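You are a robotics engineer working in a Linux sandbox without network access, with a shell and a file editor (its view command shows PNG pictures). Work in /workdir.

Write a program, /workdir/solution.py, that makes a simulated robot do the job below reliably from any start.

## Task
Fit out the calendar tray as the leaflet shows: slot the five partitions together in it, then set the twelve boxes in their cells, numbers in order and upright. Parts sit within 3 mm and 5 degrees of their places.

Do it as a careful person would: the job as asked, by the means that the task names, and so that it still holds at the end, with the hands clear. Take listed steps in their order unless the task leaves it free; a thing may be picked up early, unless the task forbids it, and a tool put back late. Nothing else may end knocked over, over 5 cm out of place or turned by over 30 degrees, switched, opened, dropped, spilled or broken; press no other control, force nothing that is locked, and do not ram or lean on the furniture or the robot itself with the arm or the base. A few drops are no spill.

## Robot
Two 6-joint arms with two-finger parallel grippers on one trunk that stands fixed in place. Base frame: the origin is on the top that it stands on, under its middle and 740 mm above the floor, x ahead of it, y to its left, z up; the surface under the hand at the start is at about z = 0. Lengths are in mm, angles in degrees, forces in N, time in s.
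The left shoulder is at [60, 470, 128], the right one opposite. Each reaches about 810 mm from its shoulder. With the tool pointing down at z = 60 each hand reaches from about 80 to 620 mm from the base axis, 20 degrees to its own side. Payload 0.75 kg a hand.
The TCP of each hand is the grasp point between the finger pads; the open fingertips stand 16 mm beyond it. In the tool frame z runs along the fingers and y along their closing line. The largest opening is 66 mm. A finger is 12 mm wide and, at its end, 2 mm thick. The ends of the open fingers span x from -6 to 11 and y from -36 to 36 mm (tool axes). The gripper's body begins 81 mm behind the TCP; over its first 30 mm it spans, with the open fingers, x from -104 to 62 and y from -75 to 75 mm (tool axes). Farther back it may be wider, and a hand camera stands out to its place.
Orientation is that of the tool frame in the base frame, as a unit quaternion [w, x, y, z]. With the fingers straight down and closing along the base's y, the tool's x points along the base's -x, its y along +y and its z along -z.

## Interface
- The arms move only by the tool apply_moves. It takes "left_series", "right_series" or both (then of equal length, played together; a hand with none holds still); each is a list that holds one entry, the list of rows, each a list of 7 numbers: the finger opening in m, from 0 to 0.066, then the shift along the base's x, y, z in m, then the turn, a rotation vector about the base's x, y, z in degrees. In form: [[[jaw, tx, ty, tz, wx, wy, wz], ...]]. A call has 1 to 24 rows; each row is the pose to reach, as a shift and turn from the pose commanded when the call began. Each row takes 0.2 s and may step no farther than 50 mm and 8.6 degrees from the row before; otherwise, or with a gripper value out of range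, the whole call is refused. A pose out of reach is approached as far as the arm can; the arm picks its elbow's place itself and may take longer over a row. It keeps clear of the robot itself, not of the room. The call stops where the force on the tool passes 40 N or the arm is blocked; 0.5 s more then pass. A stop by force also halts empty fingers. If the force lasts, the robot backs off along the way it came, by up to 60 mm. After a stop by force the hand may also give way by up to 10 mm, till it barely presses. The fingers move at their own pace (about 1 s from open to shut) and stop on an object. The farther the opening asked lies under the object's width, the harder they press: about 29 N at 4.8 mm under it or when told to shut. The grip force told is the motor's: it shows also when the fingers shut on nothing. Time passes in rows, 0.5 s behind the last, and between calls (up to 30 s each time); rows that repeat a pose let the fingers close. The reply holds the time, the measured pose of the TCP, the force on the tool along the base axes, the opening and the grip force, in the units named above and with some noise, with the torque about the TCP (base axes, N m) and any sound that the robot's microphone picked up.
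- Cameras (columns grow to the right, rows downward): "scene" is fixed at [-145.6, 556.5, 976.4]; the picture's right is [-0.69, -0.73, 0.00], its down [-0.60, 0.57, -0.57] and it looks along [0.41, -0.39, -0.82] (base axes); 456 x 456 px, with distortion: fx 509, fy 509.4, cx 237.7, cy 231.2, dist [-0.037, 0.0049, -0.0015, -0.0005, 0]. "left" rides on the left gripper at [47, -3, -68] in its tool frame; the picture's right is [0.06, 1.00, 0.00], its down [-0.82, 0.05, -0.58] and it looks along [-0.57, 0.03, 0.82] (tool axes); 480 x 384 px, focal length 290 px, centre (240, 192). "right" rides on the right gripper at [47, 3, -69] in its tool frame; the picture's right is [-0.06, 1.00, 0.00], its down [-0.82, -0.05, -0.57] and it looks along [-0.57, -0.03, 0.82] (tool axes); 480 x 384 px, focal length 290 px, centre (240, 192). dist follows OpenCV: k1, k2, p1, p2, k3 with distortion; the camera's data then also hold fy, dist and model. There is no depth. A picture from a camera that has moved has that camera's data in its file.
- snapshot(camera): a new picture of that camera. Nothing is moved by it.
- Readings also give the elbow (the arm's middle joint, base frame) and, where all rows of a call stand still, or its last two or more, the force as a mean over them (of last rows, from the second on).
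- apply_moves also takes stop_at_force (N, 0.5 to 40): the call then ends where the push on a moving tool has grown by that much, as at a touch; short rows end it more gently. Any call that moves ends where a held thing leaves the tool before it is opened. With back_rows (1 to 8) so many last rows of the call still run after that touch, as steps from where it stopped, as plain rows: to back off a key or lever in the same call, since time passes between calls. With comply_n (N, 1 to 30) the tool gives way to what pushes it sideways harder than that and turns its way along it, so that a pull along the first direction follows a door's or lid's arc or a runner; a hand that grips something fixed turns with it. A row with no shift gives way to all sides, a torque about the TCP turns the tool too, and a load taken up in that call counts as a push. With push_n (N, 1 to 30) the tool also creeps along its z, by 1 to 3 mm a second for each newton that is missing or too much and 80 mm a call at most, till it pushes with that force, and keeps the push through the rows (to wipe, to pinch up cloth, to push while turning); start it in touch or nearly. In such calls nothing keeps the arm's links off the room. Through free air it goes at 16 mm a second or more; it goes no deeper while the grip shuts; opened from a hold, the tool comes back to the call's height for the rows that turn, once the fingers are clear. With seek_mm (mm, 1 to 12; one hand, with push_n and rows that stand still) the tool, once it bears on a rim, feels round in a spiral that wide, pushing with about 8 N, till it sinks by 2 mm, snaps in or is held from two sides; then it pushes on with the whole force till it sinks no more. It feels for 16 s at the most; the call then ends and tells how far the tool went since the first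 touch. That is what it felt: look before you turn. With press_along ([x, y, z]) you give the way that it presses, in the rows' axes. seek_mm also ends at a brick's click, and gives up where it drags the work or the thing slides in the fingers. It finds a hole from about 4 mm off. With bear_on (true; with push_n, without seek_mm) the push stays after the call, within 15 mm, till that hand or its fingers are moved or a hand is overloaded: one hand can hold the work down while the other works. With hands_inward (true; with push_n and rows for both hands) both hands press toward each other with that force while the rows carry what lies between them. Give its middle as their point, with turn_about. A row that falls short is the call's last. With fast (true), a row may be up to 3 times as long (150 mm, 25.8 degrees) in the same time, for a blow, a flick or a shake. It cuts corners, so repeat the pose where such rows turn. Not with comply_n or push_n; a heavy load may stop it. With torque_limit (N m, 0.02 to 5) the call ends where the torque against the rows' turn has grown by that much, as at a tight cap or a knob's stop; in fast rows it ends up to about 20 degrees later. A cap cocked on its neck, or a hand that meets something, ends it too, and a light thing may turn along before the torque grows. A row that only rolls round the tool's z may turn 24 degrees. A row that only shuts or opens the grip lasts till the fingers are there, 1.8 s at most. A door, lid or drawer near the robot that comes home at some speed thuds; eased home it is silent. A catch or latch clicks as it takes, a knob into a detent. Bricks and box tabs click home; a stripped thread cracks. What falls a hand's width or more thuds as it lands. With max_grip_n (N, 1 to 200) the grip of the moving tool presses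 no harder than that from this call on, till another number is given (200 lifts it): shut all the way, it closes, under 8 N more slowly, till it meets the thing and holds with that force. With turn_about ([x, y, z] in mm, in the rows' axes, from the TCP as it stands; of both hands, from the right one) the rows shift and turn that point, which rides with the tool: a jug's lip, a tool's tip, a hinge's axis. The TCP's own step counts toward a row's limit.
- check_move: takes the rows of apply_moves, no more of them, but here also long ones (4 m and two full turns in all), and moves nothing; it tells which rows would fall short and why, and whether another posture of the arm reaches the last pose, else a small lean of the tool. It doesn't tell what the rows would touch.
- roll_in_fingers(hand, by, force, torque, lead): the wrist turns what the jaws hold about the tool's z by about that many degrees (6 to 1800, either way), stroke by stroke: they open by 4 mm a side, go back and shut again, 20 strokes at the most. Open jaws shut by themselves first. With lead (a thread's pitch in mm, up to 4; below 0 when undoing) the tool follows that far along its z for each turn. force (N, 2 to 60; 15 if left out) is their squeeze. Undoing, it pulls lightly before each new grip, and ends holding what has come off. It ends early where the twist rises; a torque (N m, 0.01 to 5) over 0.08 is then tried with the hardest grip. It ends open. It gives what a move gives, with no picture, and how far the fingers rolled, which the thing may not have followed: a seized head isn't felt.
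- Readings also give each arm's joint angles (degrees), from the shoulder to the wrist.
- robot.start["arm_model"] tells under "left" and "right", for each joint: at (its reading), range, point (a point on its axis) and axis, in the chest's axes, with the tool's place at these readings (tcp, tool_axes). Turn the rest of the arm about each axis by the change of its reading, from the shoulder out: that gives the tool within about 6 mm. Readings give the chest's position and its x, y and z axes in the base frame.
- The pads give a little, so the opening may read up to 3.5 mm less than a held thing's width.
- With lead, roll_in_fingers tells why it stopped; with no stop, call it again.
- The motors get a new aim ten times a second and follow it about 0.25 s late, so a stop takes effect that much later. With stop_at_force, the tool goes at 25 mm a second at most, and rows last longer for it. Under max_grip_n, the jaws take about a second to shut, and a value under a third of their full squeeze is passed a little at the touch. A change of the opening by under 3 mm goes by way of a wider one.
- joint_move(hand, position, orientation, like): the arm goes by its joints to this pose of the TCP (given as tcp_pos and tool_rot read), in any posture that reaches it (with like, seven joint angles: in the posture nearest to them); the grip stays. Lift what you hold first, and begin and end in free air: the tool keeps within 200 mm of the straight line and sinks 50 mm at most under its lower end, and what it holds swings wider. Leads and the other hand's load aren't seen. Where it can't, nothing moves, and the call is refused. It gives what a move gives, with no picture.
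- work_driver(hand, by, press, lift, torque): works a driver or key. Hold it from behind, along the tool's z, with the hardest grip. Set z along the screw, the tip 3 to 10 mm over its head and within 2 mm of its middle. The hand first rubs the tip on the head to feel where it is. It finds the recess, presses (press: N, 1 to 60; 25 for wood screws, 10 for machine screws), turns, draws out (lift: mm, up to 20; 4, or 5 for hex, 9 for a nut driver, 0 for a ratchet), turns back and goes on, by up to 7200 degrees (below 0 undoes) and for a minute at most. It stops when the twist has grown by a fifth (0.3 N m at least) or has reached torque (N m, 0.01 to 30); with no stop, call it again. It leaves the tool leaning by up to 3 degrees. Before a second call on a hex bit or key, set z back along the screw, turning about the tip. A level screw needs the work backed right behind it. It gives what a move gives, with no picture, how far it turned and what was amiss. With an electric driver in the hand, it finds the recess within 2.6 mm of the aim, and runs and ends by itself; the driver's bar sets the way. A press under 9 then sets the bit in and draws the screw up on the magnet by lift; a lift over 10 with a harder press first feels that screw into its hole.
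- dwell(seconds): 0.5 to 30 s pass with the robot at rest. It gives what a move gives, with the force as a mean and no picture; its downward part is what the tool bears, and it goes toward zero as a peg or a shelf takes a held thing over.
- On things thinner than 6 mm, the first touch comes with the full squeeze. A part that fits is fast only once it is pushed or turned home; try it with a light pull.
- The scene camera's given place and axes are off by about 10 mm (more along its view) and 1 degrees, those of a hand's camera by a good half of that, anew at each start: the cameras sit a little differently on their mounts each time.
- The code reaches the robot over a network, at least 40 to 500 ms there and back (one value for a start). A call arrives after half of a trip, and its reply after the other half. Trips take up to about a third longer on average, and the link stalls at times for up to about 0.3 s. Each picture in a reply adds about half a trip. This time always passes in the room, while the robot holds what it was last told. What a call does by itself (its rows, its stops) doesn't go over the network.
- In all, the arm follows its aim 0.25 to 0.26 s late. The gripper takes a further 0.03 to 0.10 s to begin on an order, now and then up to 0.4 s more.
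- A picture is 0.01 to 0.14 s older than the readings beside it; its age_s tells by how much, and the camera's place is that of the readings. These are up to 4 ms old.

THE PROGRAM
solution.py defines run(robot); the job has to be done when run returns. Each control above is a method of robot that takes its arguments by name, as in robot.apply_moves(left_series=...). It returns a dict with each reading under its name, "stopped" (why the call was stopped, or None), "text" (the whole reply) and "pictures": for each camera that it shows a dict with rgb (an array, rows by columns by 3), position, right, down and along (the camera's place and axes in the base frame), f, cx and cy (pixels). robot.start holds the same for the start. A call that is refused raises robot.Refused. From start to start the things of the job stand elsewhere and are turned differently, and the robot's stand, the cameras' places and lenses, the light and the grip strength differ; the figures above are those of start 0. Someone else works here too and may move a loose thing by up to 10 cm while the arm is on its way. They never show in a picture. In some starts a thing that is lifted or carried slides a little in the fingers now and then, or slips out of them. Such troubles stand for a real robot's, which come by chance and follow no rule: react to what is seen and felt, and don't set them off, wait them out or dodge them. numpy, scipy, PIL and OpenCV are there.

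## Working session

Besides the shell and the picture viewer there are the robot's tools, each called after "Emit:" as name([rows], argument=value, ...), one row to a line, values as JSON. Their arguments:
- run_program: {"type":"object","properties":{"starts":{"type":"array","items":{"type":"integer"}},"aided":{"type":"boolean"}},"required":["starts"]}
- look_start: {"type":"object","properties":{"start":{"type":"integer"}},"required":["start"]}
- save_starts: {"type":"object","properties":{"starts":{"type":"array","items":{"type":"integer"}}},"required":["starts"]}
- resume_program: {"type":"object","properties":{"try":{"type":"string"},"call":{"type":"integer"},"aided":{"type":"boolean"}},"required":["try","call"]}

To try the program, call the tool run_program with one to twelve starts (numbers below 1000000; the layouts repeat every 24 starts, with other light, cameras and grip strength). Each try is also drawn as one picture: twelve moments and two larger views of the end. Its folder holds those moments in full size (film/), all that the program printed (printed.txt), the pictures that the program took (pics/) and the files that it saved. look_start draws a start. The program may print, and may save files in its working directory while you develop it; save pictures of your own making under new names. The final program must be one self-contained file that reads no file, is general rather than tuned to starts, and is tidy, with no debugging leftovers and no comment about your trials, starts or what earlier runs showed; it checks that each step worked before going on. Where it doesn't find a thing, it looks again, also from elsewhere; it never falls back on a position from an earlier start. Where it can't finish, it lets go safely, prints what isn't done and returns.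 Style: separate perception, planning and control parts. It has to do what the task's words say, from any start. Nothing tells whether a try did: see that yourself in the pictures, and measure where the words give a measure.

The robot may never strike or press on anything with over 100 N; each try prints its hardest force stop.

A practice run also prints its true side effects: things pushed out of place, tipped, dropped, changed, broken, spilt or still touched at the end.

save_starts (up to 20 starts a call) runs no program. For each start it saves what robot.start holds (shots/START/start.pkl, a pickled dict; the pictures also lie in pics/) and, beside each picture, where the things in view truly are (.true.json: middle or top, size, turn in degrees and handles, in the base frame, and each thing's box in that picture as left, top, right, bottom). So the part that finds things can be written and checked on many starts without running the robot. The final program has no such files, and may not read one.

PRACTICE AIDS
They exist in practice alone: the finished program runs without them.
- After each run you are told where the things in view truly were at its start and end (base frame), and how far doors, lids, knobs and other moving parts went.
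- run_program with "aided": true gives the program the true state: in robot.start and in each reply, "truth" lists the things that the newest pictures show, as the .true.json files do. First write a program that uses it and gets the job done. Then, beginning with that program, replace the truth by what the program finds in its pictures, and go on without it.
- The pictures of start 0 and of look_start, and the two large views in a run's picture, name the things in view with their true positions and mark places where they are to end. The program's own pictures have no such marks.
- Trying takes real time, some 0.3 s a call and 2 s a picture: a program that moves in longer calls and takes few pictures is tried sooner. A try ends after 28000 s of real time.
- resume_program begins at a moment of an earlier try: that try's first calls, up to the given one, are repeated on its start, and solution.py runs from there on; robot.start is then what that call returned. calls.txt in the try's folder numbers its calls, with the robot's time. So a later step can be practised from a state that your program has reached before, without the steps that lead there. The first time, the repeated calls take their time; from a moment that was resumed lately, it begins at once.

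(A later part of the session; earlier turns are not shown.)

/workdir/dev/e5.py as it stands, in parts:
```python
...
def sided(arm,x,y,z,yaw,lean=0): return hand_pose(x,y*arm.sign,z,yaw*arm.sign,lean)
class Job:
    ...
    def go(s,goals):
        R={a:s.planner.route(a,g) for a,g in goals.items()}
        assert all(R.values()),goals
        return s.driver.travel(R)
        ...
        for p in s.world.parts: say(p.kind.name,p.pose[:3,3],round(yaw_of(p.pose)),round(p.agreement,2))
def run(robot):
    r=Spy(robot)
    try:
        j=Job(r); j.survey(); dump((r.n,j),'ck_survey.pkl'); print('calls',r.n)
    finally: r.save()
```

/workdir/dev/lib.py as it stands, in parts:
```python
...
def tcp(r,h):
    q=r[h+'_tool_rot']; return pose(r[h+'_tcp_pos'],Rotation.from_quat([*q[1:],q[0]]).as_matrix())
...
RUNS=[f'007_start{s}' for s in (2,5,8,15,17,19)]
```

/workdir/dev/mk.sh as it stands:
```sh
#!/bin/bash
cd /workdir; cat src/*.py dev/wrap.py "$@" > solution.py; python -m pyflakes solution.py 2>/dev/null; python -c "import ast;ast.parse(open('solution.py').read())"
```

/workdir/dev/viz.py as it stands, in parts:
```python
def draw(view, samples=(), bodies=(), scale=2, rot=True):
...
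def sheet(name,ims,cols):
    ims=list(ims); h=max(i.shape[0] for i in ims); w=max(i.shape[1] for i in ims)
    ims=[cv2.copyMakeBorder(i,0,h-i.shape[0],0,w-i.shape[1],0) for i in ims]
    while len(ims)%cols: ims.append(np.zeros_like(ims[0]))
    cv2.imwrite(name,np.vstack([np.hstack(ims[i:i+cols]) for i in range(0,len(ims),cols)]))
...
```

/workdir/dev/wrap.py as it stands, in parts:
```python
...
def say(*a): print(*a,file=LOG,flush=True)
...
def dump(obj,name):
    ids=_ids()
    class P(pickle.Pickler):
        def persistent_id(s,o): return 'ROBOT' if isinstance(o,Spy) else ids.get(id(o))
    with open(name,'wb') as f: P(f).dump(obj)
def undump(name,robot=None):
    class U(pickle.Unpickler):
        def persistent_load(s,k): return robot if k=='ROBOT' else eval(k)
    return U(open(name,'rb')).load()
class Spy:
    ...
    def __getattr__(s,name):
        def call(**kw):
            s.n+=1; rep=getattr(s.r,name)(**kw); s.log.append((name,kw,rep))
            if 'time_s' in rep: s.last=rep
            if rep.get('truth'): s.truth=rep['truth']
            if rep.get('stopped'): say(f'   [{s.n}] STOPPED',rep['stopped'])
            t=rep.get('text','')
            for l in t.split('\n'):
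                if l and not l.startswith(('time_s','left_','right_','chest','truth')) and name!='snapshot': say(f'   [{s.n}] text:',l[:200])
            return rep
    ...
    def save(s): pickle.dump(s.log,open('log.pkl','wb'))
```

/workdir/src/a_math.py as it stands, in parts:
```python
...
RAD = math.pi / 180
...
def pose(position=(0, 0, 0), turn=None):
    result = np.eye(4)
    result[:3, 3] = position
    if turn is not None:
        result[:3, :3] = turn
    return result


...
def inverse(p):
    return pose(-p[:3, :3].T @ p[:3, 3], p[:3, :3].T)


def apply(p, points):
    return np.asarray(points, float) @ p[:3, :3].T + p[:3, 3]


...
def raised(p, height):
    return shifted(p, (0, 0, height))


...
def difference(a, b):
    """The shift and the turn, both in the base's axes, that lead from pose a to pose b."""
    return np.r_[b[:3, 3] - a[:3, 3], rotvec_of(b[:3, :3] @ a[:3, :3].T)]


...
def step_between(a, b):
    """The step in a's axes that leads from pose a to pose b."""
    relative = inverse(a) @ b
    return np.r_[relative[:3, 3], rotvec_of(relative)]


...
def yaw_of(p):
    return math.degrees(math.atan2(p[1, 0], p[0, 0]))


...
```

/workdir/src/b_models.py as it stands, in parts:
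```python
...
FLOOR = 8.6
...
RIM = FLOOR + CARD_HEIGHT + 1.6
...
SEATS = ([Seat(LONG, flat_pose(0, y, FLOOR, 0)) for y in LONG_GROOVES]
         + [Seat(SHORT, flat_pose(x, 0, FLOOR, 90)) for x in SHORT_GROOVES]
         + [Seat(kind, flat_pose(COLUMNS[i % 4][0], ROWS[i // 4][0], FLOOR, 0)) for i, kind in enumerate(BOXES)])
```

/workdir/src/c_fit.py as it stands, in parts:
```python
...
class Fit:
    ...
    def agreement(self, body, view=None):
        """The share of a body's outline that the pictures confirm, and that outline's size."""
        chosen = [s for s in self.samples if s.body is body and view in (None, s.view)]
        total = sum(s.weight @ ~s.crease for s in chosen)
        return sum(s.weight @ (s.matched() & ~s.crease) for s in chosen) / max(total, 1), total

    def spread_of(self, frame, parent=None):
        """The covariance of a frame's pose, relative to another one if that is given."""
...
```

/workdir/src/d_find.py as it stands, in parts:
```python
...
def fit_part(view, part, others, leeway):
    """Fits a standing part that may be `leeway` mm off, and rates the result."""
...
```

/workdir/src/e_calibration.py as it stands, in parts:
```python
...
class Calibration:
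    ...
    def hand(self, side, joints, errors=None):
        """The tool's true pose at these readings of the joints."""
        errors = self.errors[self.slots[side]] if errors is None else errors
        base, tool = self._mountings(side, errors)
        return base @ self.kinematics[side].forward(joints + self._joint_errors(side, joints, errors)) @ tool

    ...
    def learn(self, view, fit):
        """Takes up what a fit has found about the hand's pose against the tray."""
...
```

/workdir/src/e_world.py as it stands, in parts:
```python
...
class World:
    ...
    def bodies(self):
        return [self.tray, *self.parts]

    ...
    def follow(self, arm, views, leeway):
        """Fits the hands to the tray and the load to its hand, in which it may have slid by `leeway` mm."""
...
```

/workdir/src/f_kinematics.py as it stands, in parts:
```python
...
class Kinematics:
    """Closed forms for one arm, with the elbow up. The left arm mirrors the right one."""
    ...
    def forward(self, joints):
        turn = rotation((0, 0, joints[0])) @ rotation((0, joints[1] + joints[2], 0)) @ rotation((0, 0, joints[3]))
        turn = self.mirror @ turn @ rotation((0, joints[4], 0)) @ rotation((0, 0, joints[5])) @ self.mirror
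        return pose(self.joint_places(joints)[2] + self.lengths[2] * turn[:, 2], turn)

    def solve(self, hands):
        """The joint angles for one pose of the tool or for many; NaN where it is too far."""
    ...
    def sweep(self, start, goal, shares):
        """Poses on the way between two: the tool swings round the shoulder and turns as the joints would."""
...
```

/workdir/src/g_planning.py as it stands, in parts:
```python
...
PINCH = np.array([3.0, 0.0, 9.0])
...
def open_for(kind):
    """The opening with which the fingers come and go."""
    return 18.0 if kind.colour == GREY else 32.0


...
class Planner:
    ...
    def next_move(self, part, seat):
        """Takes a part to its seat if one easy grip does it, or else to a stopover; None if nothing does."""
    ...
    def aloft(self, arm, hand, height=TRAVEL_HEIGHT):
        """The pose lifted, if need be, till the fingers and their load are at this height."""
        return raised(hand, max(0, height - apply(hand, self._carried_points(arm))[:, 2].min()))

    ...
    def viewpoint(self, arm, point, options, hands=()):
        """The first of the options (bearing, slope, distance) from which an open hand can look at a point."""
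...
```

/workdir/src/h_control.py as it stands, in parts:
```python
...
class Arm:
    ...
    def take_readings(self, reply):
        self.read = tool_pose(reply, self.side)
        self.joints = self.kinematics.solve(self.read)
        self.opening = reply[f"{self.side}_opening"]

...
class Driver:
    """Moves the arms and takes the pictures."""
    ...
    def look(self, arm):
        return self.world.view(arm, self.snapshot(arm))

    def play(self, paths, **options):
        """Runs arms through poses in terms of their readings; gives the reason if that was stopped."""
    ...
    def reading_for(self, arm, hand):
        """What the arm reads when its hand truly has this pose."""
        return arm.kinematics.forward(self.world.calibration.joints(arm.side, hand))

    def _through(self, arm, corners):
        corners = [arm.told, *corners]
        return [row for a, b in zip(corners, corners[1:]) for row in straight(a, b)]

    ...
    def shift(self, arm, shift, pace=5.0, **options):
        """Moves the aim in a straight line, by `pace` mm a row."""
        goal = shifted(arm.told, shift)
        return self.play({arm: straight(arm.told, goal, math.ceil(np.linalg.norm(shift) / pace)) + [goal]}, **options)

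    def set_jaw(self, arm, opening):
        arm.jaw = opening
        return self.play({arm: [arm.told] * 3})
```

Emit:
run_program(starts=[0,2], aided=true)

```text
start 0: the program ran to its end; ended at 81 s after 44 calls; force stops 0; side effects: none; picture: runs/008_start0/film.png
truly, at the start (base frame, mm): long partition middle [440.0, 395.0, 21.0], turned -102.0 degrees; long partition middle [475.0, 388.0, 21.0], turned -102.0 degrees; short partition middle [401.0, -223.0, 21.0], turned -87.0 degrees; short partition middle [437.0, -221.0, 21.0], turned -87.0 degrees; short partition middle [473.0, -219.0, 21.0], turned -87.0 degrees; number one box middle [474.0, -67.0, 26.0], turned 38.0 degrees; number two box middle [245.0, 292.0, 26.0], turned 142.0 degrees; number three box middle [511.0, -353.0, 26.0], turned 52.0 degrees; number four box middle [226.0, -267.0, 26.0], turned 1.0 degrees; number five box middle [161.0, 117.0, 26.0], turned 85.0 degrees; number six box middle [302.0, -155.0, 26.0], turned -115.0 degrees; number seven box middle [461.0, 219.0, 26.0], turned 120.0 degrees; number eight box middle [485.0, 26.0, 26.0], turned 174.0 degrees; number nine box middle [131.0, -87.0, 26.0], turned -97.0 degrees; number ten box middle [232.0, 442.0, 26.0], turned -118.0 degrees; number eleven box middle [370.0, -355.0, 26.0], turned 74.0 degrees
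truly, at the end (base frame, mm): long partition middle [440.0, 395.0, 21.0], turned -102.0 degrees; long partition middle [475.0, 388.0, 21.0], turned -102.0 degrees; short partition middle [401.0, -223.0, 21.0], turned -87.0 degrees; short partition middle [437.0, -221.0, 21.0], turned -87.0 degrees; short partition middle [473.0, -219.0, 21.0], turned -87.0 degrees; number one box middle [474.0, -67.0, 26.0], turned 38.0 degrees; number two box middle [245.0, 292.0, 26.0], turned 142.0 degrees; number three box middle [511.0, -353.0, 26.0], turned 52.0 degrees; number four box middle [226.0, -267.0, 26.0], turned 1.0 degrees; number five box middle [161.0, 117.0, 26.0], turned 85.0 degrees; number six box middle [302.0, -155.0, 26.0], turned -115.0 degrees; number seven box middle [461.0, 219.0, 26.0], turned 120.0 degrees; number eight box middle [485.0, 26.0, 26.0], turned 174.0 degrees; number nine box middle [131.0, -87.0, 26.0], turned -97.0 degrees; number ten box middle [232.0, 442.0, 26.0], turned -118.0 degrees; number eleven box middle [370.0, -355.0, 26.0], turned 74.0 degrees
calls 44

start 2: the program ran to its end; ended at 82 s after 44 calls; force stops 0; side effects: none; picture: runs/008_start2/film.png
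truly, at the start (base frame, mm): long partition middle [353.0, 231.0, 21.0], turned -62.0 degrees; long partition middle [385.0, 248.0, 21.0], turned -62.0 degrees; short partition middle [364.0, -303.0, 21.0], turned -85.0 degrees; short partition middle [399.0, -301.0, 21.0], turned -85.0 degrees; short partition middle [435.0, -298.0, 21.0], turned -85.0 degrees; number one box middle [97.0, -86.0, 26.0], turned -90.0 degrees; number two box middle [187.0, 146.0, 26.0], turned 155.0 degrees; number three box middle [114.0, -234.0, 26.0], turned -147.0 degrees; number four box middle [522.0, -344.0, 26.0], turned 2.0 degrees; number five box middle [522.0, 243.0, 26.0], turned 6.0 degrees; number six box middle [384.0, -445.0, 26.0], turned -74.0 degrees; number seven box middle [334.0, 448.0, 26.0], turned 115.0 degrees; number eight box middle [133.0, 51.0, 26.0], turned -126.0 degrees; number nine box middle [475.0, -166.0, 26.0], turned 49.0 degrees; number ten box middle [206.0, 396.0, 26.0], turned 179.0 degrees; number eleven box middle [198.0, -224.0, 26.0], turned -104.0 degrees
truly, at the end (base frame, mm): long partition middle [353.0, 231.0, 21.0], turned -62.0 degrees; long partition middle [385.0, 248.0, 21.0], turned -62.0 degrees; short partition middle [364.0, -303.0, 21.0], turned -85.0 degrees; short partition middle [399.0, -301.0, 21.0], turned -85.0 degrees; short partition middle [435.0, -298.0, 21.0], turned -85.0 degrees; number one box middle [97.0, -86.0, 26.0], turned -90.0 degrees; number two box middle [187.0, 146.0, 26.0], turned 155.0 degrees; number three box middle [114.0, -234.0, 26.0], turned -147.0 degrees; number four box middle [522.0, -344.0, 26.0], turned 2.0 degrees; number five box middle [522.0, 243.0, 26.0], turned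 6.0 degrees; number six box middle [384.0, -445.0, 26.0], turned -74.0 degrees; number seven box middle [334.0, 448.0, 26.0], turned 115.0 degrees; number eight box middle [133.0, 51.0, 26.0], turned -126.0 degrees; number nine box middle [475.0, -166.0, 26.0], turned 49.0 degrees; number ten box middle [206.0, 396.0, 26.0], turned 179.0 degrees; number eleven box middle [198.0, -224.0, 26.0], turned -104.0 degrees
calls 44
```

```bash
cd /workdir; cut -c1-220 runs/008_start0/dev.txt | head -60; head -5 runs/008_start0/calls.txt | cut -c1-200; tail -2 runs/008_start0/calls.txt | cut -c1-200; grep -v text runs/008_start2/dev.txt | tail -18; python - <<'E'
import pickle
L=pickle.load(open('/workdir/runs/008_start0/log.pkl','rb'))
print(L[1][2]['text'])
E
```

```text
   [1] text: left joints allow a turn about the tool's z of: [210.0, -130.0]
   [1] text: right joints allow a turn about the tool's z of: [130.0, -210.0]
   [2] text: left joints allow a turn about the tool's z of: [80.0, -260.0]
   [2] text: right joints allow a turn about the tool's z of: [260.0, -80.0]
   [3] text: left joints allow a turn about the tool's z of: [30.0, -310.0]
   [3] text: right joints allow a turn about the tool's z of: [310.0, -30.0]
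   [6] text: left joints allow a turn about the tool's z of: [70.0, -270.0]
   [6] text: right joints allow a turn about the tool's z of: [270.0, -70.0]
   [9] text: left joints allow a turn about the tool's z of: [130.0, -210.0]
   [9] text: right joints allow a turn about the tool's z of: [210.0, -130.0]
   [12] text: left joints allow a turn about the tool's z of: [130.0, -210.0]
   [12] text: right joints allow a turn about the tool's z of: [210.0, -130.0]
   [15] text: left joints allow a turn about the tool's z of: [160.0, -190.0]
   [15] text: right joints allow a turn about the tool's z of: [190.0, -160.0]
   [18] text: left joints allow a turn about the tool's z of: [170.0, -170.0]
   [18] text: right joints allow a turn about the tool's z of: [170.0, -170.0]
   [21] text: left joints allow a turn about the tool's z of: [290.0, -50.0]
   [21] text: right joints allow a turn about the tool's z of: [50.0, -290.0]
   [24] text: left joints allow a turn about the tool's z of: [200.0, -140.0]
   [24] text: right joints allow a turn about the tool's z of: [140.0, -200.0]
mount 0.9811840946050789 [ 47.8   -2.67 -68.46]
mount 0.9643528341241913 [ 45.93   4.91 -65.49]
tray True [324.89  71.53   0.03]
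   [25] text: left joints allow a turn about the tool's z of: [200.0, -140.0]
True
   [27] text: left joints allow a turn about the tool's z of: [130.0, -210.0]
True
   [29] text: left joints allow a turn about the tool's z of: [90.0, -250.0]
True
   [31] text: left joints allow a turn about the tool's z of: [240.0, -110.0]
   [32] text: left joints allow a turn about the tool's z of: [240.0, -110.0]
True
   [34] text: left joints allow a turn about the tool's z of: [200.0, -140.0]
   [35] text: right joints allow a turn about the tool's z of: [140.0, -200.0]
True
   [37] text: right joints allow a turn about the tool's z of: [210.0, -130.0]
True
   [39] text: right joints allow a turn about the tool's z of: [250.0, -90.0]
True
   [41] text: right joints allow a turn about the tool's z of: [110.0, -230.0]
   [42] text: right joints allow a turn about the tool's z of: [110.0, -230.0]
True
   [44] text: right joints allow a turn about the tool's z of: [140.0, -200.0]
box 11 [ 371.59 -353.83   -0.13] 74 0.87
box 6 [ 304.08 -154.01    0.12] -115 1.0
short partition [ 403.01 -221.96    4.6 ] 93 0.94
long partition [440.21 396.92   4.51] 78 0.93
box 4 [ 228.06 -266.98    2.43] 1 1.0
box 2 [245.35 292.41  -0.5 ] 142 1.0
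long partition [474.95 389.41   4.69] 78 0.95
short partition [ 474.34 -218.47    5.04] 94 0.85
box 7 [461.97 220.6    0.25] 120 1.0
short partition [ 438.59 -220.18    5.01] 93 0.95
box 10 [232.82 442.24   1.09] -118 0.92
box 3 [ 512.19 -352.19    0.08] 52 1.0
box 1 [475.56 -65.85   0.63] 38 0.97
box 5 [161.03 118.04  -0.6 ] 84 0.92
box 9 [133.49 -86.68   0.39] -96 0.92
box 8 [487.03  27.14   0.08] 174 1.0
box 12 [ 71.36 120.17   0.6 ] 41 0.88
1 2.6 s apply_moves
2 7.6 s apply_moves
3 10.3 s apply_moves
4 10.8 s snapshot
5 11.3 s snapshot
43 76.8 s snapshot
44 80.4 s apply_moves
True
long partition [353.06 230.44   5.43] 118 0.78
box 7 [333.65 447.36   0.24] 115 1.0
long partition [383.81 249.12   5.2 ] 118 0.93
box 6 [ 382.9  -445.77   -0.06] -74 0.98
box 10 [205.17 396.36   0.39] 179 0.71
box 11 [ 197.22 -224.45    0.4 ] -104 0.9
box 2 [186.4  146.31  -0.16] 155 0.88
box 4 [ 520.64 -345.18    0.41] 2 1.0
box 9 [ 474.38 -166.79    0.06] 50 0.97
box 5 [521.   243.41   1.46] 6 1.0
box 12 [100.07 214.69   0.17] 159 0.93
box 3 [ 112.8  -232.92   -0.72] -146 1.0
box 1 [ 96.82 -85.56   0.13] -91 1.0
box 8 [131.2   50.38  -0.12] -126 1.0
short partition [ 359.4  -268.66    5.05] 95 0.76
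short partition [ 398.64 -299.29    4.73] 95 0.95
short partition [ 433.83 -298.24    5.08] 95 0.95
time_s: 2.6
left_tcp_pos: [325.2, 245.3, 276.3]
left_tool_rot: [-0.006, -0.002, 1.0, 0.002]
left_force: [5.3, -4.0, 3.7]
left_mean force: [5.34, -5.08, 3.17]
left_torque: [-0.06, -0.13, 0.04]
left_opening: 65.9
left_finger_force: 0.1
left_joint angles: [40.1, -1.1, 0.0, 82.1, 0.3, 99.8, 40.2]
left_elbow: [97.9, 436.5, 427.9]
right_tcp_pos: [322.1, -249.0, 280.0]
right_tool_rot: [-0.003, 0.0, 1.0, 0.001]
right_force: [4.3, 4.5, 3.9]
right_mean force: [4.44, 3.89, 2.72]
right_torque: [-0.04, -0.03, -0.01]
right_opening: 66.0
right_finger_force: 0.1
right_joint angles: [39.9, -2.2, 0.0, 82.7, 0.4, 99.8, 40.0]
right_elbow: [97.9, -440.5, 431.7]
left joints allow a turn about the tool's z of: [210.0, -130.0]
right joints allow a turn about the tool's z of: [130.0, -210.0]
chest position: [-0.1, 0.0, 128.1]
chest axes: [[1.0, 0.0, 0.0], [0.0, 1.0, 0.0], [0.0, 0.0, 1.0]]
```

```bash
cd /workdir; sed -i "s/'chest','truth'))/'chest','truth','left joints','right joints'))/" dev/wrap.py; cat dev/viz.py >> dev/wrap.py
python - <<'E'
s=open('/workdir/dev/e5.py').read()
open('/workdir/dev/job0.py','w').write(s[:s.index('def run(')])
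E
cat > dev/e6.py <<'E'
def show(name,views,fit=None,bodies=()):
    sheet(name+'.png',[draw(v,fit.samples if fit else (),bodies,scale=2) for v in views],len(views))
_settle=Driver.settle
def settle(s,arm,hand,points,tol):
    n=s.robot.n; m=_settle(s,arm,hand,points,tol); say('settle',s.robot.n-n,'calls, miss',round(m,2),difference(s.reading_for(arm,hand),arm.read),'lag',arm.lag); return m
Driver.settle=settle
def pick(j,move,part):
    w,d,pl=j.world,j.driver,j.planner; arm=move.arm
    others=[b for b in w.bodies() if b is not part]
    if not part.is_box:
        opts=[(yaw_of(part.pose)+b,sl,230) for sl in (55,65) for b in (90,-90,60,-60,120,-120)]
        j.go({arm:next(pl.viewpoint(arm,part.middle,opts))}); v=d.look(arm); p0=part.pose
        fit_part(v,part,others,4); say('side look',step_between(p0,part.pose),part.agreement); show('side',[v],None,[part])
    j.go({arm:pl.aloft(arm,part.pose@move.grip)}); v=d.look(arm); p0=part.pose
    fit_part(v,part,others,2); say('hover look',step_between(p0,part.pose),part.agreement); show('hover',[v],None,[part])
    arm.jaw=open_for(part.kind)
    goal=part.pose@move.grip
    d.settle(arm,raised(goal,22),np.array([PINCH]),1.0)
    dz=(goal[2,3]-w.hand(arm)[2,3])
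    d.shift(arm,(0,0,dz)); say('down',difference(goal,w.hand(arm)))
    d.set_jaw(arm,0); say('shut',difference(goal,w.hand(arm)),arm.opening,d.robot.last[arm.side+'_finger_force'])
    arm.load=part; arm.grip=inverse(part.pose)@w.hand(arm); part.seat=None
    d.shift(arm,(0,0,30),pace=10)
def run(robot):
    r=Spy(robot); r.n,j=undump('/workdir/runs/008_start0/ck_survey.pkl',r)
    try:
        w,d,pl=j.world,j.driver,j.planner
        seat=SEATS[0]; part=[p for p in w.parts if p.kind is seat.kind][0]
        t=time.time(); move=pl.next_move(part,seat); arm=move.arm; say(arm.side,move.grip,move.seat is seat,time.time()-t)
        pick(j,move,part)
        other=[a for a in j.arms if a is not arm][0]
        hover=pl.aloft(arm,move.target@arm.grip)
        mid=apply(move.target,(0,0,45))
        opts=[(yaw_of(move.target)+b,sl,ds) for ds in (240,280,320) for sl in (40,30) for b in (60,-60,120,-120,45,-45,135,-135,30,-30,150,-150)]
        vp=next(pl.viewpoint(other,mid,opts,[hover,move.target@arm.grip])); say('viewpoint',vp)
        j.go({arm:hover}); j.go({other:vp})
        for k in range(2):
            V=[d.look(arm),d.look(other)]; g0=arm.grip; t=time.time()
            f=w.follow(arm,V,3)
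            say('follow',round(time.time()-t,2),[f.agreement(b,v) for v in V for b in (part,w.tray)],[step_between(w.hand(a),v.carrier.pose) for a,v in zip((arm,other),V)])
            for v in V: w.calibration.learn(v,f)
            arm.grip=inverse(part.pose)@w.hand(arm); say(' grip change',step_between(inverse(g0),inverse(arm.grip)),'vs target',step_between(move.target,part.pose),'sd',np.sqrt(np.diag(f.spread_of(part))))
            show(f'follow{k}',V,f)
            ends=apply(inverse(arm.grip),[(-109,0,0),(109,0,0)])
            if k==0: d.settle(arm,raised(move.target,RIM-FLOOR+5)@arm.grip,ends,0.4)
        dump((r.n,j),'ck.pkl'); print('calls',r.n)
    finally: r.save()
E
dev/mk.sh dev/job0.py dev/e6.py
```

```text
(no output)
```

Emit:
resume_program(try="008_start0", call=44, aided=true)

```text
start 0: the program ran to its end; ended at 122 s after 23 calls; force stops 0; side effects: calendar long0 is still touched; picture: runs/009_start0/film.png
truly, at the start (base frame, mm): long partition middle [440.0, 395.0, 21.0], turned -102.0 degrees; long partition middle [475.0, 388.0, 21.0], turned -102.0 degrees; short partition middle [401.0, -223.0, 21.0], turned -87.0 degrees; short partition middle [437.0, -221.0, 21.0], turned -87.0 degrees; short partition middle [473.0, -219.0, 21.0], turned -87.0 degrees; number one box middle [474.0, -67.0, 26.0], turned 38.0 degrees; number two box middle [245.0, 292.0, 26.0], turned 142.0 degrees; number three box middle [511.0, -353.0, 26.0], turned 52.0 degrees; number four box middle [226.0, -267.0, 26.0], turned 1.0 degrees; number five box middle [161.0, 117.0, 26.0], turned 85.0 degrees; number six box middle [302.0, -155.0, 26.0], turned -115.0 degrees; number seven box middle [461.0, 219.0, 26.0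], turned 120.0 degrees; number eight box middle [485.0, 26.0, 26.0], turned 174.0 degrees; number nine box middle [131.0, -87.0, 26.0], turned -97.0 degrees; number ten box middle [232.0, 442.0, 26.0], turned -118.0 degrees; number eleven box middle [370.0, -355.0, 26.0], turned 74.0 degrees
truly, at the end (base frame, mm): long partition middle [350.0, 70.0, 64.0], turned 90.0 degrees; long partition middle [465.0, 389.0, 21.0], turned -102.0 degrees; short partition middle [401.0, -223.0, 21.0], turned -87.0 degrees; short partition middle [437.0, -221.0, 21.0], turned -87.0 degrees; short partition middle [473.0, -219.0, 21.0], turned -87.0 degrees; number one box middle [474.0, -67.0, 26.0], turned 38.0 degrees; number two box middle [245.0, 292.0, 26.0], turned 142.0 degrees; number three box middle [511.0, -353.0, 26.0], turned 52.0 degrees; number four box middle [226.0, -267.0, 26.0], turned 1.0 degrees; number five box middle [161.0, 117.0, 26.0], turned 85.0 degrees; number six box middle [302.0, -155.0, 26.0], turned -115.0 degrees; number seven box middle [461.0, 219.0, 26.0], turned 120.0 degrees; number eight box middle [485.0, 26.0, 26.0], turned 174.0 degrees; number nine box middle [131.0, -87.0, 26.0], turned -97.0 degrees; number ten box middle [232.0, 442.0, 26.0], turned -118.0 degrees; number eleven box middle [370.0, -355.0, 26.0], turned 74.0 degrees
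calls 67
```

```bash
cd /workdir/runs/009_start0; cat dev.txt | cut -c1-330; python - <<'E'
import cv2,numpy as np
a=[cv2.imread(f) for f in ('side.png','hover.png','follow0.png','follow1.png')]
cv2.imwrite('/workdir/view/a.png',np.vstack([np.hstack(a[:2]),a[3]]))
E
```

```text
left [[ -1.     0.    -0.09 -11.23]
 [  0.     1.     0.     0.  ]
 [  0.09   0.    -1.    34.7 ]
 [  0.     0.     0.     1.  ]] True 0.014640331268310547
side look [-0.9  -0.09 -1.4   0.11 -0.08  0.03] 0.8856717373608071
hover look [-0.41 -0.45  0.58 -0.06  0.05  0.05] 0.7729159627253307
settle 2 calls, miss 0.83 [-0.82 -0.21 -0.55 -0.37  0.15  0.15] lag [-1.48 -1.79 -8.45 -0.84  0.94  0.05]
down [-0.38 -1.72 -0.02 -0.47  0.25  0.09]
shut [-0.97 -2.03 -1.5  -0.24  0.14  0.08] 2.0 29.0
viewpoint [[ -0.52  -0.71   0.47 237.17]
 [ -0.53   0.71   0.47 -49.04]
 [ -0.67   0.    -0.74 175.73]
 [  0.     0.     0.     1.  ]]
follow 0.25 [(np.float64(0.9570503594452486), np.float64(65.94247416953743)), (np.float64(0.9892338036016135), np.float64(216.04008906558764)), (np.float64(0.7052021906711115), np.float64(77.69244027947975)), (np.float64(0.881511542872265), np.float64(206.12618529547865))] [array([-0.05,  0.33,  0.1 ,  0.12, -0.  ,  0.05]), arra
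 grip change [-0.1   0.65 -0.51  0.13 -0.27  0.2 ] vs target [-2.65 -1.24 73.88 -1.37 -0.25  0.76] sd [0.18 0.26 0.21 0.4  0.15 0.07]
settle 7 calls, miss 1.6 [ 1.6  -0.14 -0.97 -0.02  0.04  0.01] lag [-0.91 -1.12  3.74 -0.43 -1.7  -0.12]
follow 0.24 [(np.float64(0.9565184140985344), np.float64(65.14121578757201)), (np.float64(0.9901142184630991), np.float64(185.70970882803604)), (np.float64(0.9781476937562336), np.float64(72.06672061666998)), (np.float64(0.8530229576066319), np.float64(181.08266284725445))] [array([ 0.08, -0.1 , -0.06, -0.03,  0.04,  0.07]), arr
 grip change [-0.06  0.06  0.    0.08  0.14 -0.01] vs target [-0.03  1.36 37.76  0.15  0.17 -0.04] sd [0.16 0.22 0.22 0.35 0.16 0.06]
```

View /workdir/view/a.png

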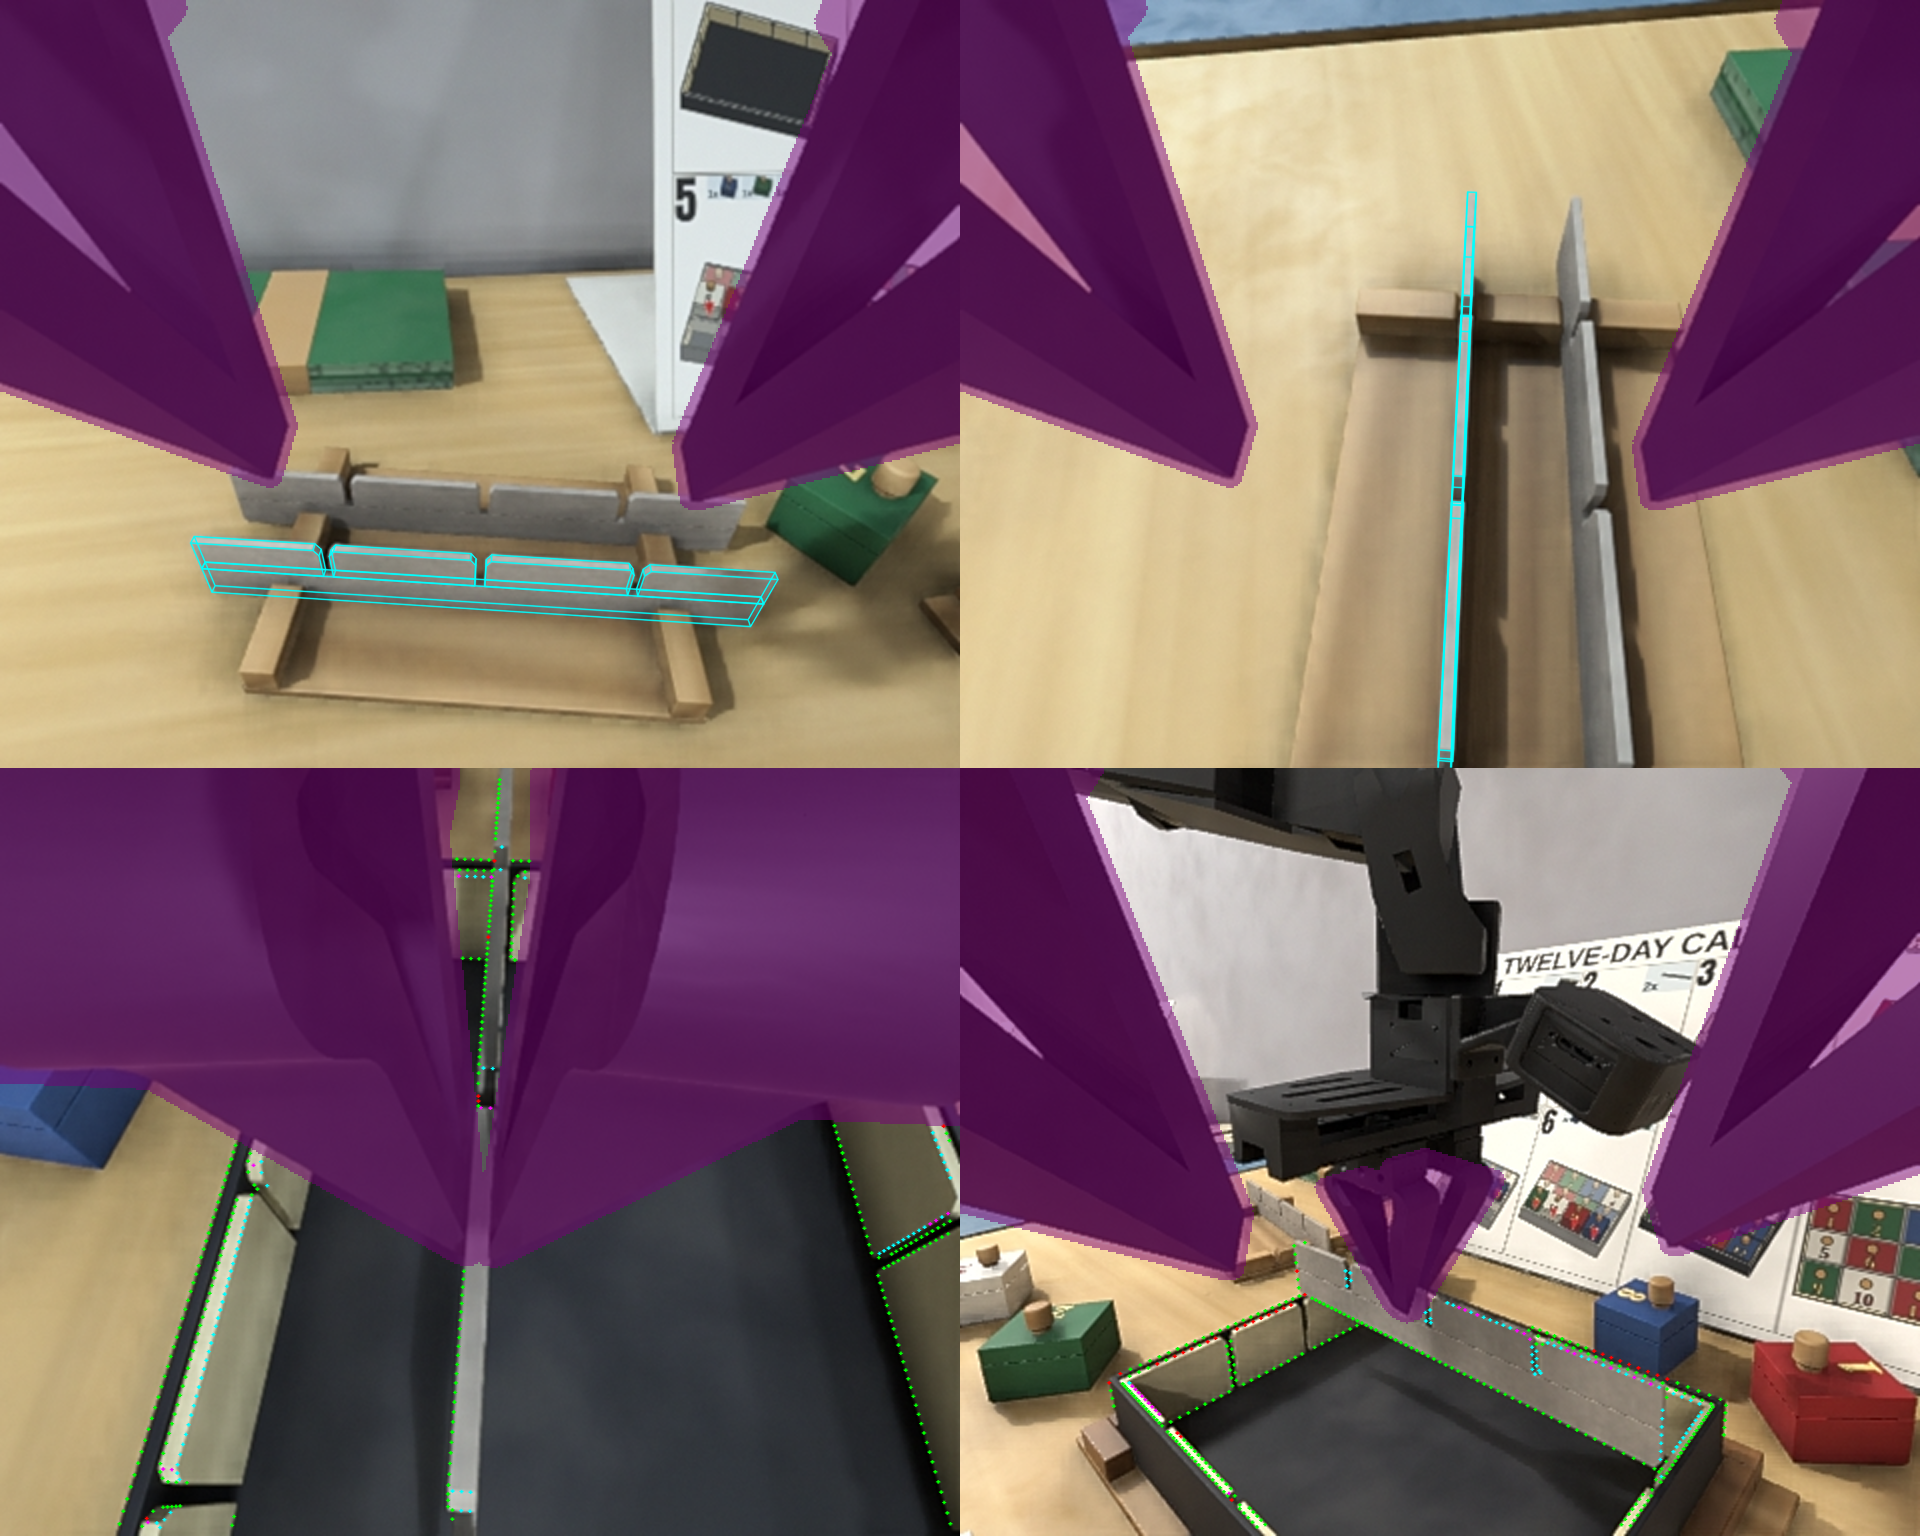

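```bash
cd /workdir; cat > dev/rd.py <<'E'
exec(open('/workdir/dev/lib.py').read())
run,side=sys.argv[1:3]; a,b=(map(int,sys.argv[3:5]) if len(sys.argv)>3 else (0,9999))
L=pickle.load(open(f'runs/{run}/log.pkl','rb'))
st=pickle.load(open('shots/0/start.pkl','rb')); K=Kinematics(st['arm_model'][side],st['chest position'])
prev=None
for i,(name,kw,r) in enumerate(L):
    if name=='snapshot':
        if a<=i<=b: print(i,'snap',kw['camera'],[(t['centre'],t['yaw']) for t in r.get('truth',[]) if 'long' in t['name']] if len(sys.argv)>5 else '')
        continue
    H=tcp(r,side); ser=kw.get(side+'_series')
    if a<=i<=b and ser: print(i,len(ser[0]),'cmd',np.array(ser[0][-1][1:])*[1e3,1e3,1e3,1,1,1],'got',difference(prev,H),'q',K.solve(H),'F',np.round(r[side+'_force']).astype(int),r[side+'_opening'])
    prev=H
E
python dev/rd.py 009_start0 left 0 99 t
```

```text
1 8 cmd [126.34  62.88 -83.76  -2.   -17.45 -11.1 ] got [126.2   61.6  -77.4   -2.81 -18.42 -11.23] q [  9.51 -16.86 121.05   2.71  58.69  -1.65] F [ 0 -1  3] 65.9
2 snap left [([440.0, 395.0, 21.0], -102.0), ([475.0, 388.0, 21.0], -102.0)]
3 16 cmd [ 61.91 -28.08 -58.95 -12.71  21.61  88.63] got [ 60.2  -23.3  -64.1  -12.09  21.99  88.93] q [  9.9    8.99 102.95   5.72  68.43  87.95] F [-7  1 -1] 65.9
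4 snap left [([440.0, 395.0, 21.0], -102.0), ([475.0, 388.0, 21.0], -102.0)]
5 5 cmd [  0.42  -0.43 -37.93  -0.02  -0.05   0.15] got [  4.9   -0.6  -33.3    0.11  -0.66  -0.04] q [  9.98  12.07 105.58   5.76  62.11  87.39] F [ 2 -1  4] 18.4
6 5 cmd [-1.48 -1.79 -8.45 -0.84  0.94  0.05] got [-2.3  -2.   -9.   -1.21  1.09  0.19] q [  9.62  13.09 106.14   7.37  61.49  86.39] F [1 0 2] 18.4
7 6 cmd [  0.     0.   -21.42   0.     0.     0.  ] got [  0.5   -1.5  -21.5   -0.07   0.09  -0.  ] q [  9.78  15.34 107.54   7.75  57.93  85.95] F [ 2 -1  2] 18.4
8 3 cmd [0. 0. 0. 0. 0. 0.] got [-0.6  -0.3  -1.5   0.24 -0.1   0.  ] q [  9.97  15.37 107.82   7.49  57.53  86.24] F [2 0 7] 2.0
9 4 cmd [ 0.  0. 30.  0.  0.  0.] got [-8.6   0.5  12.9   0.11  2.34 -0.21] q [  9.97  14.04 107.01   7.48  61.99  86.52] F [-1  0 -4] 2.0
10 20 cmd [ -48.84 -233.47   55.28   -1.18   -3.98 -132.33] got [ -42.   -231.     67.6    -4.8    -4.24 -131.42] q [43.89 24.24 77.05  1.11 83.18 -7.78] F [-7  7 -2] 2.0
11 7 cmd [-38.59 -63.43  -0.05   0.51   0.68 -36.33] got [-38.8  -62.7   -0.8    0.57   1.01 -36.47] q [ 53.42  29.65  68.4   -0.93  87.56 -34.47] F [-5  7 -2] 2.0
13 snap left [([348.0, 73.0, 100.0], 91.0), ([465.0, 389.0, 21.0], -102.0)]
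14 snap right [([348.0, 73.0, 100.0], 91.0), ([465.0, 389.0, 21.0], -102.0)]
15 5 cmd [ -2.39  -1.88 -42.6   -0.55   0.9   -0.06] got [ -1.4   -3.1  -37.9   -1.     0.65  -0.52] q [ 53.41  31.2   73.03   0.1   80.74 -35.24] F [ 1 -3  3] 2.0
16 5 cmd [ 2.    0.24  2.57  1.26 -2.05 -0.1 ] got [ 3.4  -1.    3.    0.99 -1.93 -0.09] q [ 54.02  31.39  72.13  -2.02  81.13 -34.21] F [ 1 -2  2] 2.0
17 5 cmd [-1.4   1.24 -0.43  0.27 -0.12 -0.01] got [-2.    3.1  -2.5   0.97  0.18 -0.08] q [ 54.17  31.41  72.65  -2.44  81.49 -34.05] F [ 1 -3  3] 2.0
18 5 cmd [ 0.6  -1.86  2.07 -0.71 -0.3   0.06] got [ 0.7  -1.7  -0.8  -0.57 -0.24 -0.17] q [ 54.17  31.37  72.83  -2.32  80.74 -34.22] F [ 3 -4  2] 2.0
19 5 cmd [-0.1  -0.16  2.87 -0.14 -0.06  0.23] got [ 0.2  -2.2   3.3  -0.24 -0.27  0.48] q [ 54.32  31.36  72.19  -2.35  81.07 -33.6 ] F [ 2 -2  2] 2.0
20 5 cmd [-0.3   2.04 -0.43  0.1   0.21 -0.24] got [-1.7   3.   -5.    0.48  0.5  -0.14] q [ 54.23  31.4   73.14  -2.24  80.75 -33.85] F [ 4 -5  1] 2.0
21 5 cmd [ 1.4  -0.96  4.57 -0.38 -0.29 -0.1 ] got [ 3.   -1.1   3.6  -0.41 -0.24 -0.09] q [ 54.01  31.41  72.38  -2.23  81.01 -34.17] F [ 4 -5  1] 2.0
22 snap left [([350.0, 70.0, 64.0], 90.0), ([465.0, 389.0, 21.0], -102.0)]
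23 snap right [([350.0, 70.0, 64.0], 90.0), ([465.0, 389.0, 21.0], -102.0)]
```

```bash
cd /workdir; cat > dev/t20.py <<'E'
exec(open('/workdir/dev/lib.py').read())
st=pickle.load(open('shots/0/start.pkl','rb'))
for side in ('left','right'):
  K=Kinematics(st['arm_model'][side],st['chest position'])
  for run in RUNS:
    L=pickle.load(open(f'runs/{run}/log.pkl','rb')); R=[]; pq=None
    mv=[e for e in L if 'left_tcp_pos' in e[1]]
    for i,(tag,r,told) in enumerate(mv):
        q=K.solve(tcp(r,side))
        if pq is not None and told is not None and i+1<len(mv):
            j=[k for k,e in enumerate(L) if e[1] is r][0]
            if L[j+1][0].startswith('snap') and abs(q-pq).max()>3:
                # direction at the end of the cylindrical sweep
                a=K.solve(K.sweep(K.forward(pq),K.forward(told[side]),[.8])[0]); d=told[side]-a
                R.append(np.r_[q,told[side]-q,d])
        pq=q
    R=np.array(R); q,e,d=R[:,:6],R[:,6:12],R[:,12:]
    up=np.sin(RAD*(q[:,1]+K.crank)); fo=np.sin(RAD*(q[:,1]+q[:,2])); out=[]
    for j in range(6):
        m=abs(d[:,j])>(.7 if j in(1,2) else .4); s=np.sign(d[m,j]); A=np.c_[np.ones(m.sum()),s]
        c,*_=np.linalg.lstsq(A,e[m,j],rcond=None); out.append(f'{c[0]:5.2f}±{c[1]:4.2f}({np.std(e[m,j]-A@c):.2f})')
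    print(side[0],run[4:].ljust(8),*out)
    if run==RUNS[0]:
        for k in range(len(q)): print('     ',np.round(q[k]),e[k],np.sign(d[k])*(abs(d[k])>.5),round(up[k]+fo[k],2))
E
python dev/t20.py
```

```text
l start2    0.00±-0.05(0.13) -0.79±0.53(0.39)  0.78±0.34(0.57) -0.17±0.12(0.30) -1.17±0.24(0.37)  0.14±0.13(0.40)
      [  57.   -6.   90.  -13.   83. -138.] [-0.22 -1.93  1.64  0.2  -1.92 -0.36] [ 1. -1.  1. -1. -1. -1.] 1.08
      [ 57.   9.  70. -20. 100. -98.] [-0.03 -0.44  0.87 -0.53 -1.35  0.93] [-0.  1. -1. -1.  1.  1.] 1.33
      [ 61.  -8.  92. -13. 113. -43.] [ 0.15 -1.65  1.75 -0.04 -0.98  0.49] [ 1. -1.  1.  1.  1.  1.] 1.05
      [ 35.  11.  66.  -6. 112. -37.] [ 0.04 -0.62  1.1  -0.29 -1.11  0.42] [-1.  1. -1.  1.  0.  1.] 1.35
      [ 16.   3.  78.  -2. 110. -16.] [ 0.04 -1.68  1.22 -0.14 -1.01  0.43] [-1. -1.  1.  1. -0.  1.] 1.24
      [ -8.   1.  80.   1. 114.   2.] [ 0.11 -1.66  1.36 -0.16 -0.86  0.56] [-1. -1.  1.  1.  1.  1.] 1.21
      [ 20. -27. 106.  13.  95. 117.] [-0.32 -1.14  1.72  0.64 -1.62 -0.72] [ 1. -1.  1.  1. -1.  1.] 0.71
      [69. 16. 77.  0. 88. 29.] [ 0.12  0.37 -0.71 -0.28 -0.21 -0.25] [ 1.  1. -1. -0.  1. -1.] 1.45
      [ 54.  18.  80.   3.  78. -36.] [ 0.05  0.55  0.37 -0.28 -1.09  0.29] [-1.  1.  1.  1. -1. -1.] 1.47
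      [ 49.  31.  56.   0.  94. -81.] [ 0.07 -0.33  0.52 -0.41 -1.26 -0.11] [-1.  1. -1. -1.  1. -1.] 1.67
      [63. 31. 64. -0. 85. 63.] [ 0.03  0.12  0.65  0.11 -0.98  0.13] [ 1.  0.  1. -0. -1.  1.] 1.67
      [ 51.  -8. 121.  -4.  75. -28.] [-0.01 -0.59  0.55 -0.41 -0.97  0.05] [-1. -1.  1. -1.  0. -1.] 0.98
      [ 43.   8. 101. -10.  78. 124.] [-0.29  0.5  -0.32  0.15 -0.9  -0.08] [-0.  0. -0. -0. -0.  1.] 1.27
      [ 33.   1. 112. -10.  70. -88.] [ 0.11 -1.24  0.86 -0.5  -1.44  0.44] [-1. -1.  1. -0. -1. -1.] 1.13
l start5   -0.03±0.16(0.27) -0.81±0.66(0.41)  0.85±0.32(0.50) -0.20±0.23(0.26) -1.16±0.33(0.41)  0.08±0.23(0.31)
l start8    0.18±0.06(0.28) -0.75±0.78(0.49)  1.10±0.35(0.76) -0.27±0.07(0.32) -1.68±0.28(0.71)  0.17±0.16(0.40)
l start15   0.01±0.20(0.39) -0.77±0.71(0.49)  0.89±0.25(0.64) -0.18±0.15(0.72) -1.23±0.20(0.74) -0.04±0.15(0.59)
l start17  -0.01±0.09(0.13) -0.71±0.60(0.25)  0.31±0.22(0.42) -0.26±0.27(0.25) -0.74±0.19(0.46)  0.06±0.10(0.25)
l start19   0.18±-0.00(0.14) -0.52±0.59(0.42)  0.75±0.38(0.54) -0.29±0.20(0.36) -1.31±0.17(0.48)  0.28±0.19(0.37)
r start2    0.16±0.01(0.26) -0.90±0.78(0.38)  1.32±0.38(0.54) -0.23±0.12(0.36) -1.74±0.24(0.43)  0.43±0.22(0.39)
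      [  57.   -6.   89.  -13.   84. -138.] [-0.16 -2.1   2.36  0.13 -2.58  0.07] [ 1. -1.  1. -1. -1. -1.] 1.08
      [ 57.   9.  70. -20. 100. -98.] [-0.1  -0.42  1.45 -0.11 -1.91  1.22] [-0.  1. -1. -1.  1.  1.] 1.33
      [ 60.  -8.  91. -13. 113. -44.] [ 0.82 -1.7   2.05 -0.08 -1.39  1.32] [ 1. -1.  1.  1.  1.  1.] 1.05
      [ 35.  11.  66.  -6. 112. -38.] [ 0.37 -0.35  1.13 -0.45 -1.5   0.89] [-1.  1. -1.  1. -0.  1.] 1.35
      [ 15.   4.  77.  -2. 111. -16.] [ 0.1  -1.97  2.11 -0.35 -2.06  0.58] [-1. -1.  1.  1. -0.  1.] 1.24
      [ -8.   1.  80.   1. 115.   2.] [ 0.33 -1.82  1.98 -0.38 -1.22  0.49] [-1. -1.  1.  1.  0.  1.] 1.21
      [ 20. -27. 106.  13.  95. 116.] [-0.2  -1.17  1.91  0.7  -1.8  -0.14] [ 1. -1.  1.  1. -1.  1.] 0.71
      [68. 16. 76.  0. 89. 29.] [ 0.21  0.29  0.34 -0.19 -1.11 -0.16] [ 1.  1. -1. -0.  1. -1.] 1.45
      [ 54.  18.  79.   3.  79. -37.] [ 0.16  0.16  1.35 -0.22 -2.05  0.35] [-1.  1.  1.  1. -1. -1.] 1.48
      [ 49.  31.  55.   1.  95. -81.] [ 0.13 -0.69  1.67 -0.68 -2.36  0.02] [-1.  1. -1. -1.  1. -1.] 1.67
      [63. 31. 64.  0. 85. 63.] [ 0.15  0.01  0.73 -0.04 -1.41  0.26] [ 1.  0.  1. -0. -1.  1.] 1.67
      [ 44.  13.  95.  -2.  75. -68.] [-0.01 -1.6   1.32 -0.31 -2.17  0.2 ] [-1. -1.  1. -0. -1. -1.] 1.36
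      [38. 18. 86.  3. 86. 17.] [-0.12  0.57  0.09 -0.01 -0.96  0.62] [-1.  1. -1.  1.  1.  1.] 1.46
      [ 13.   6. 106. -11.  81. -46.] [ 0.26 -1.47  1.43 -0.79 -1.89  0.77] [-1. -1.  1. -1. -1. -1.] 1.22
r start5    0.13±0.10(0.25) -0.86±0.61(0.62)  1.57±0.30(0.72) -0.18±0.14(0.34) -1.97±0.21(0.58)  0.32±0.20(0.38)
r start8    0.19±0.01(0.15) -0.58±0.66(0.52)  0.78±0.37(0.79) -0.27±0.12(0.35) -1.37±0.24(0.65)  0.35±0.12(0.35)
r start15   0.11±0.08(0.21) -0.86±0.82(0.63)  1.58±0.14(1.00) -0.27±0.12(0.34) -2.11±0.12(0.73)  0.33±0.30(0.26)
r start17   0.11±0.08(0.24) -0.69±0.77(0.79)  1.49±0.39(0.98) -0.04±-0.01(0.38) -2.05±0.01(0.78)  0.18±0.27(0.52)
r start19   0.16±0.12(0.17) -0.99±0.72(0.34)  0.93±0.32(0.55) -0.24±0.09(0.31) -1.34±-0.02(0.55)  0.22±0.22(0.35)
```

```bash
cd /workdir; cat > dev/e7.py <<'E'
def quat(H):
    q=Rotation.from_matrix(H[:3,:3]).as_quat(); return [float(q[3]),*map(float,q[:3])]
def run(robot):
    r=Spy(robot); j=Job(r); d=j.driver; out=[]
    rng=np.random.default_rng(1)
    j.go({a:sided(a,280,-300,240,0) for a in j.arms})
    for a in j.arms:
        H=sided(a,280,-300,220,0); rep=r.joint_move(hand=a.side,position=H[:3,3].tolist(),orientation=quat(H)); a.told=H; a.take_readings(rep)
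    S=np.array([1.2,2.6,2.0,1.2,-3.5,1.2])
    for p in [(280,-300,150,0,0),(400,-160,150,90,0),(250,-150,150,-60,-15),(480,-330,150,120,15),(420,-140,150,100,20),(230,-330,150,40,0)]:
        j.go({a:sided(a,*p) for a in j.arms})
        for k in range(6):
            s=1 if k!=2 and k!=4 else -1
            Q={a:a.kinematics.solve(sided(a,*p))+rng.normal(0,.3,6) for a in j.arms}
            hold=1 if k<5 else 5
            d.play({a:d._through(a,[a.kinematics.forward(Q[a]-s*S*t) for t in (1,1,.6,.3,0)+(0,)*hold]) for a in j.arms})
            out.append([np.r_[s,Q[a],Q[a]-a.joints,difference(a.read,a.told)] for a in j.arms])
    np.save('out.npy',np.array(out))
E
dev/mk.sh dev/job0.py dev/e7.py
```

```text
(no output)
```

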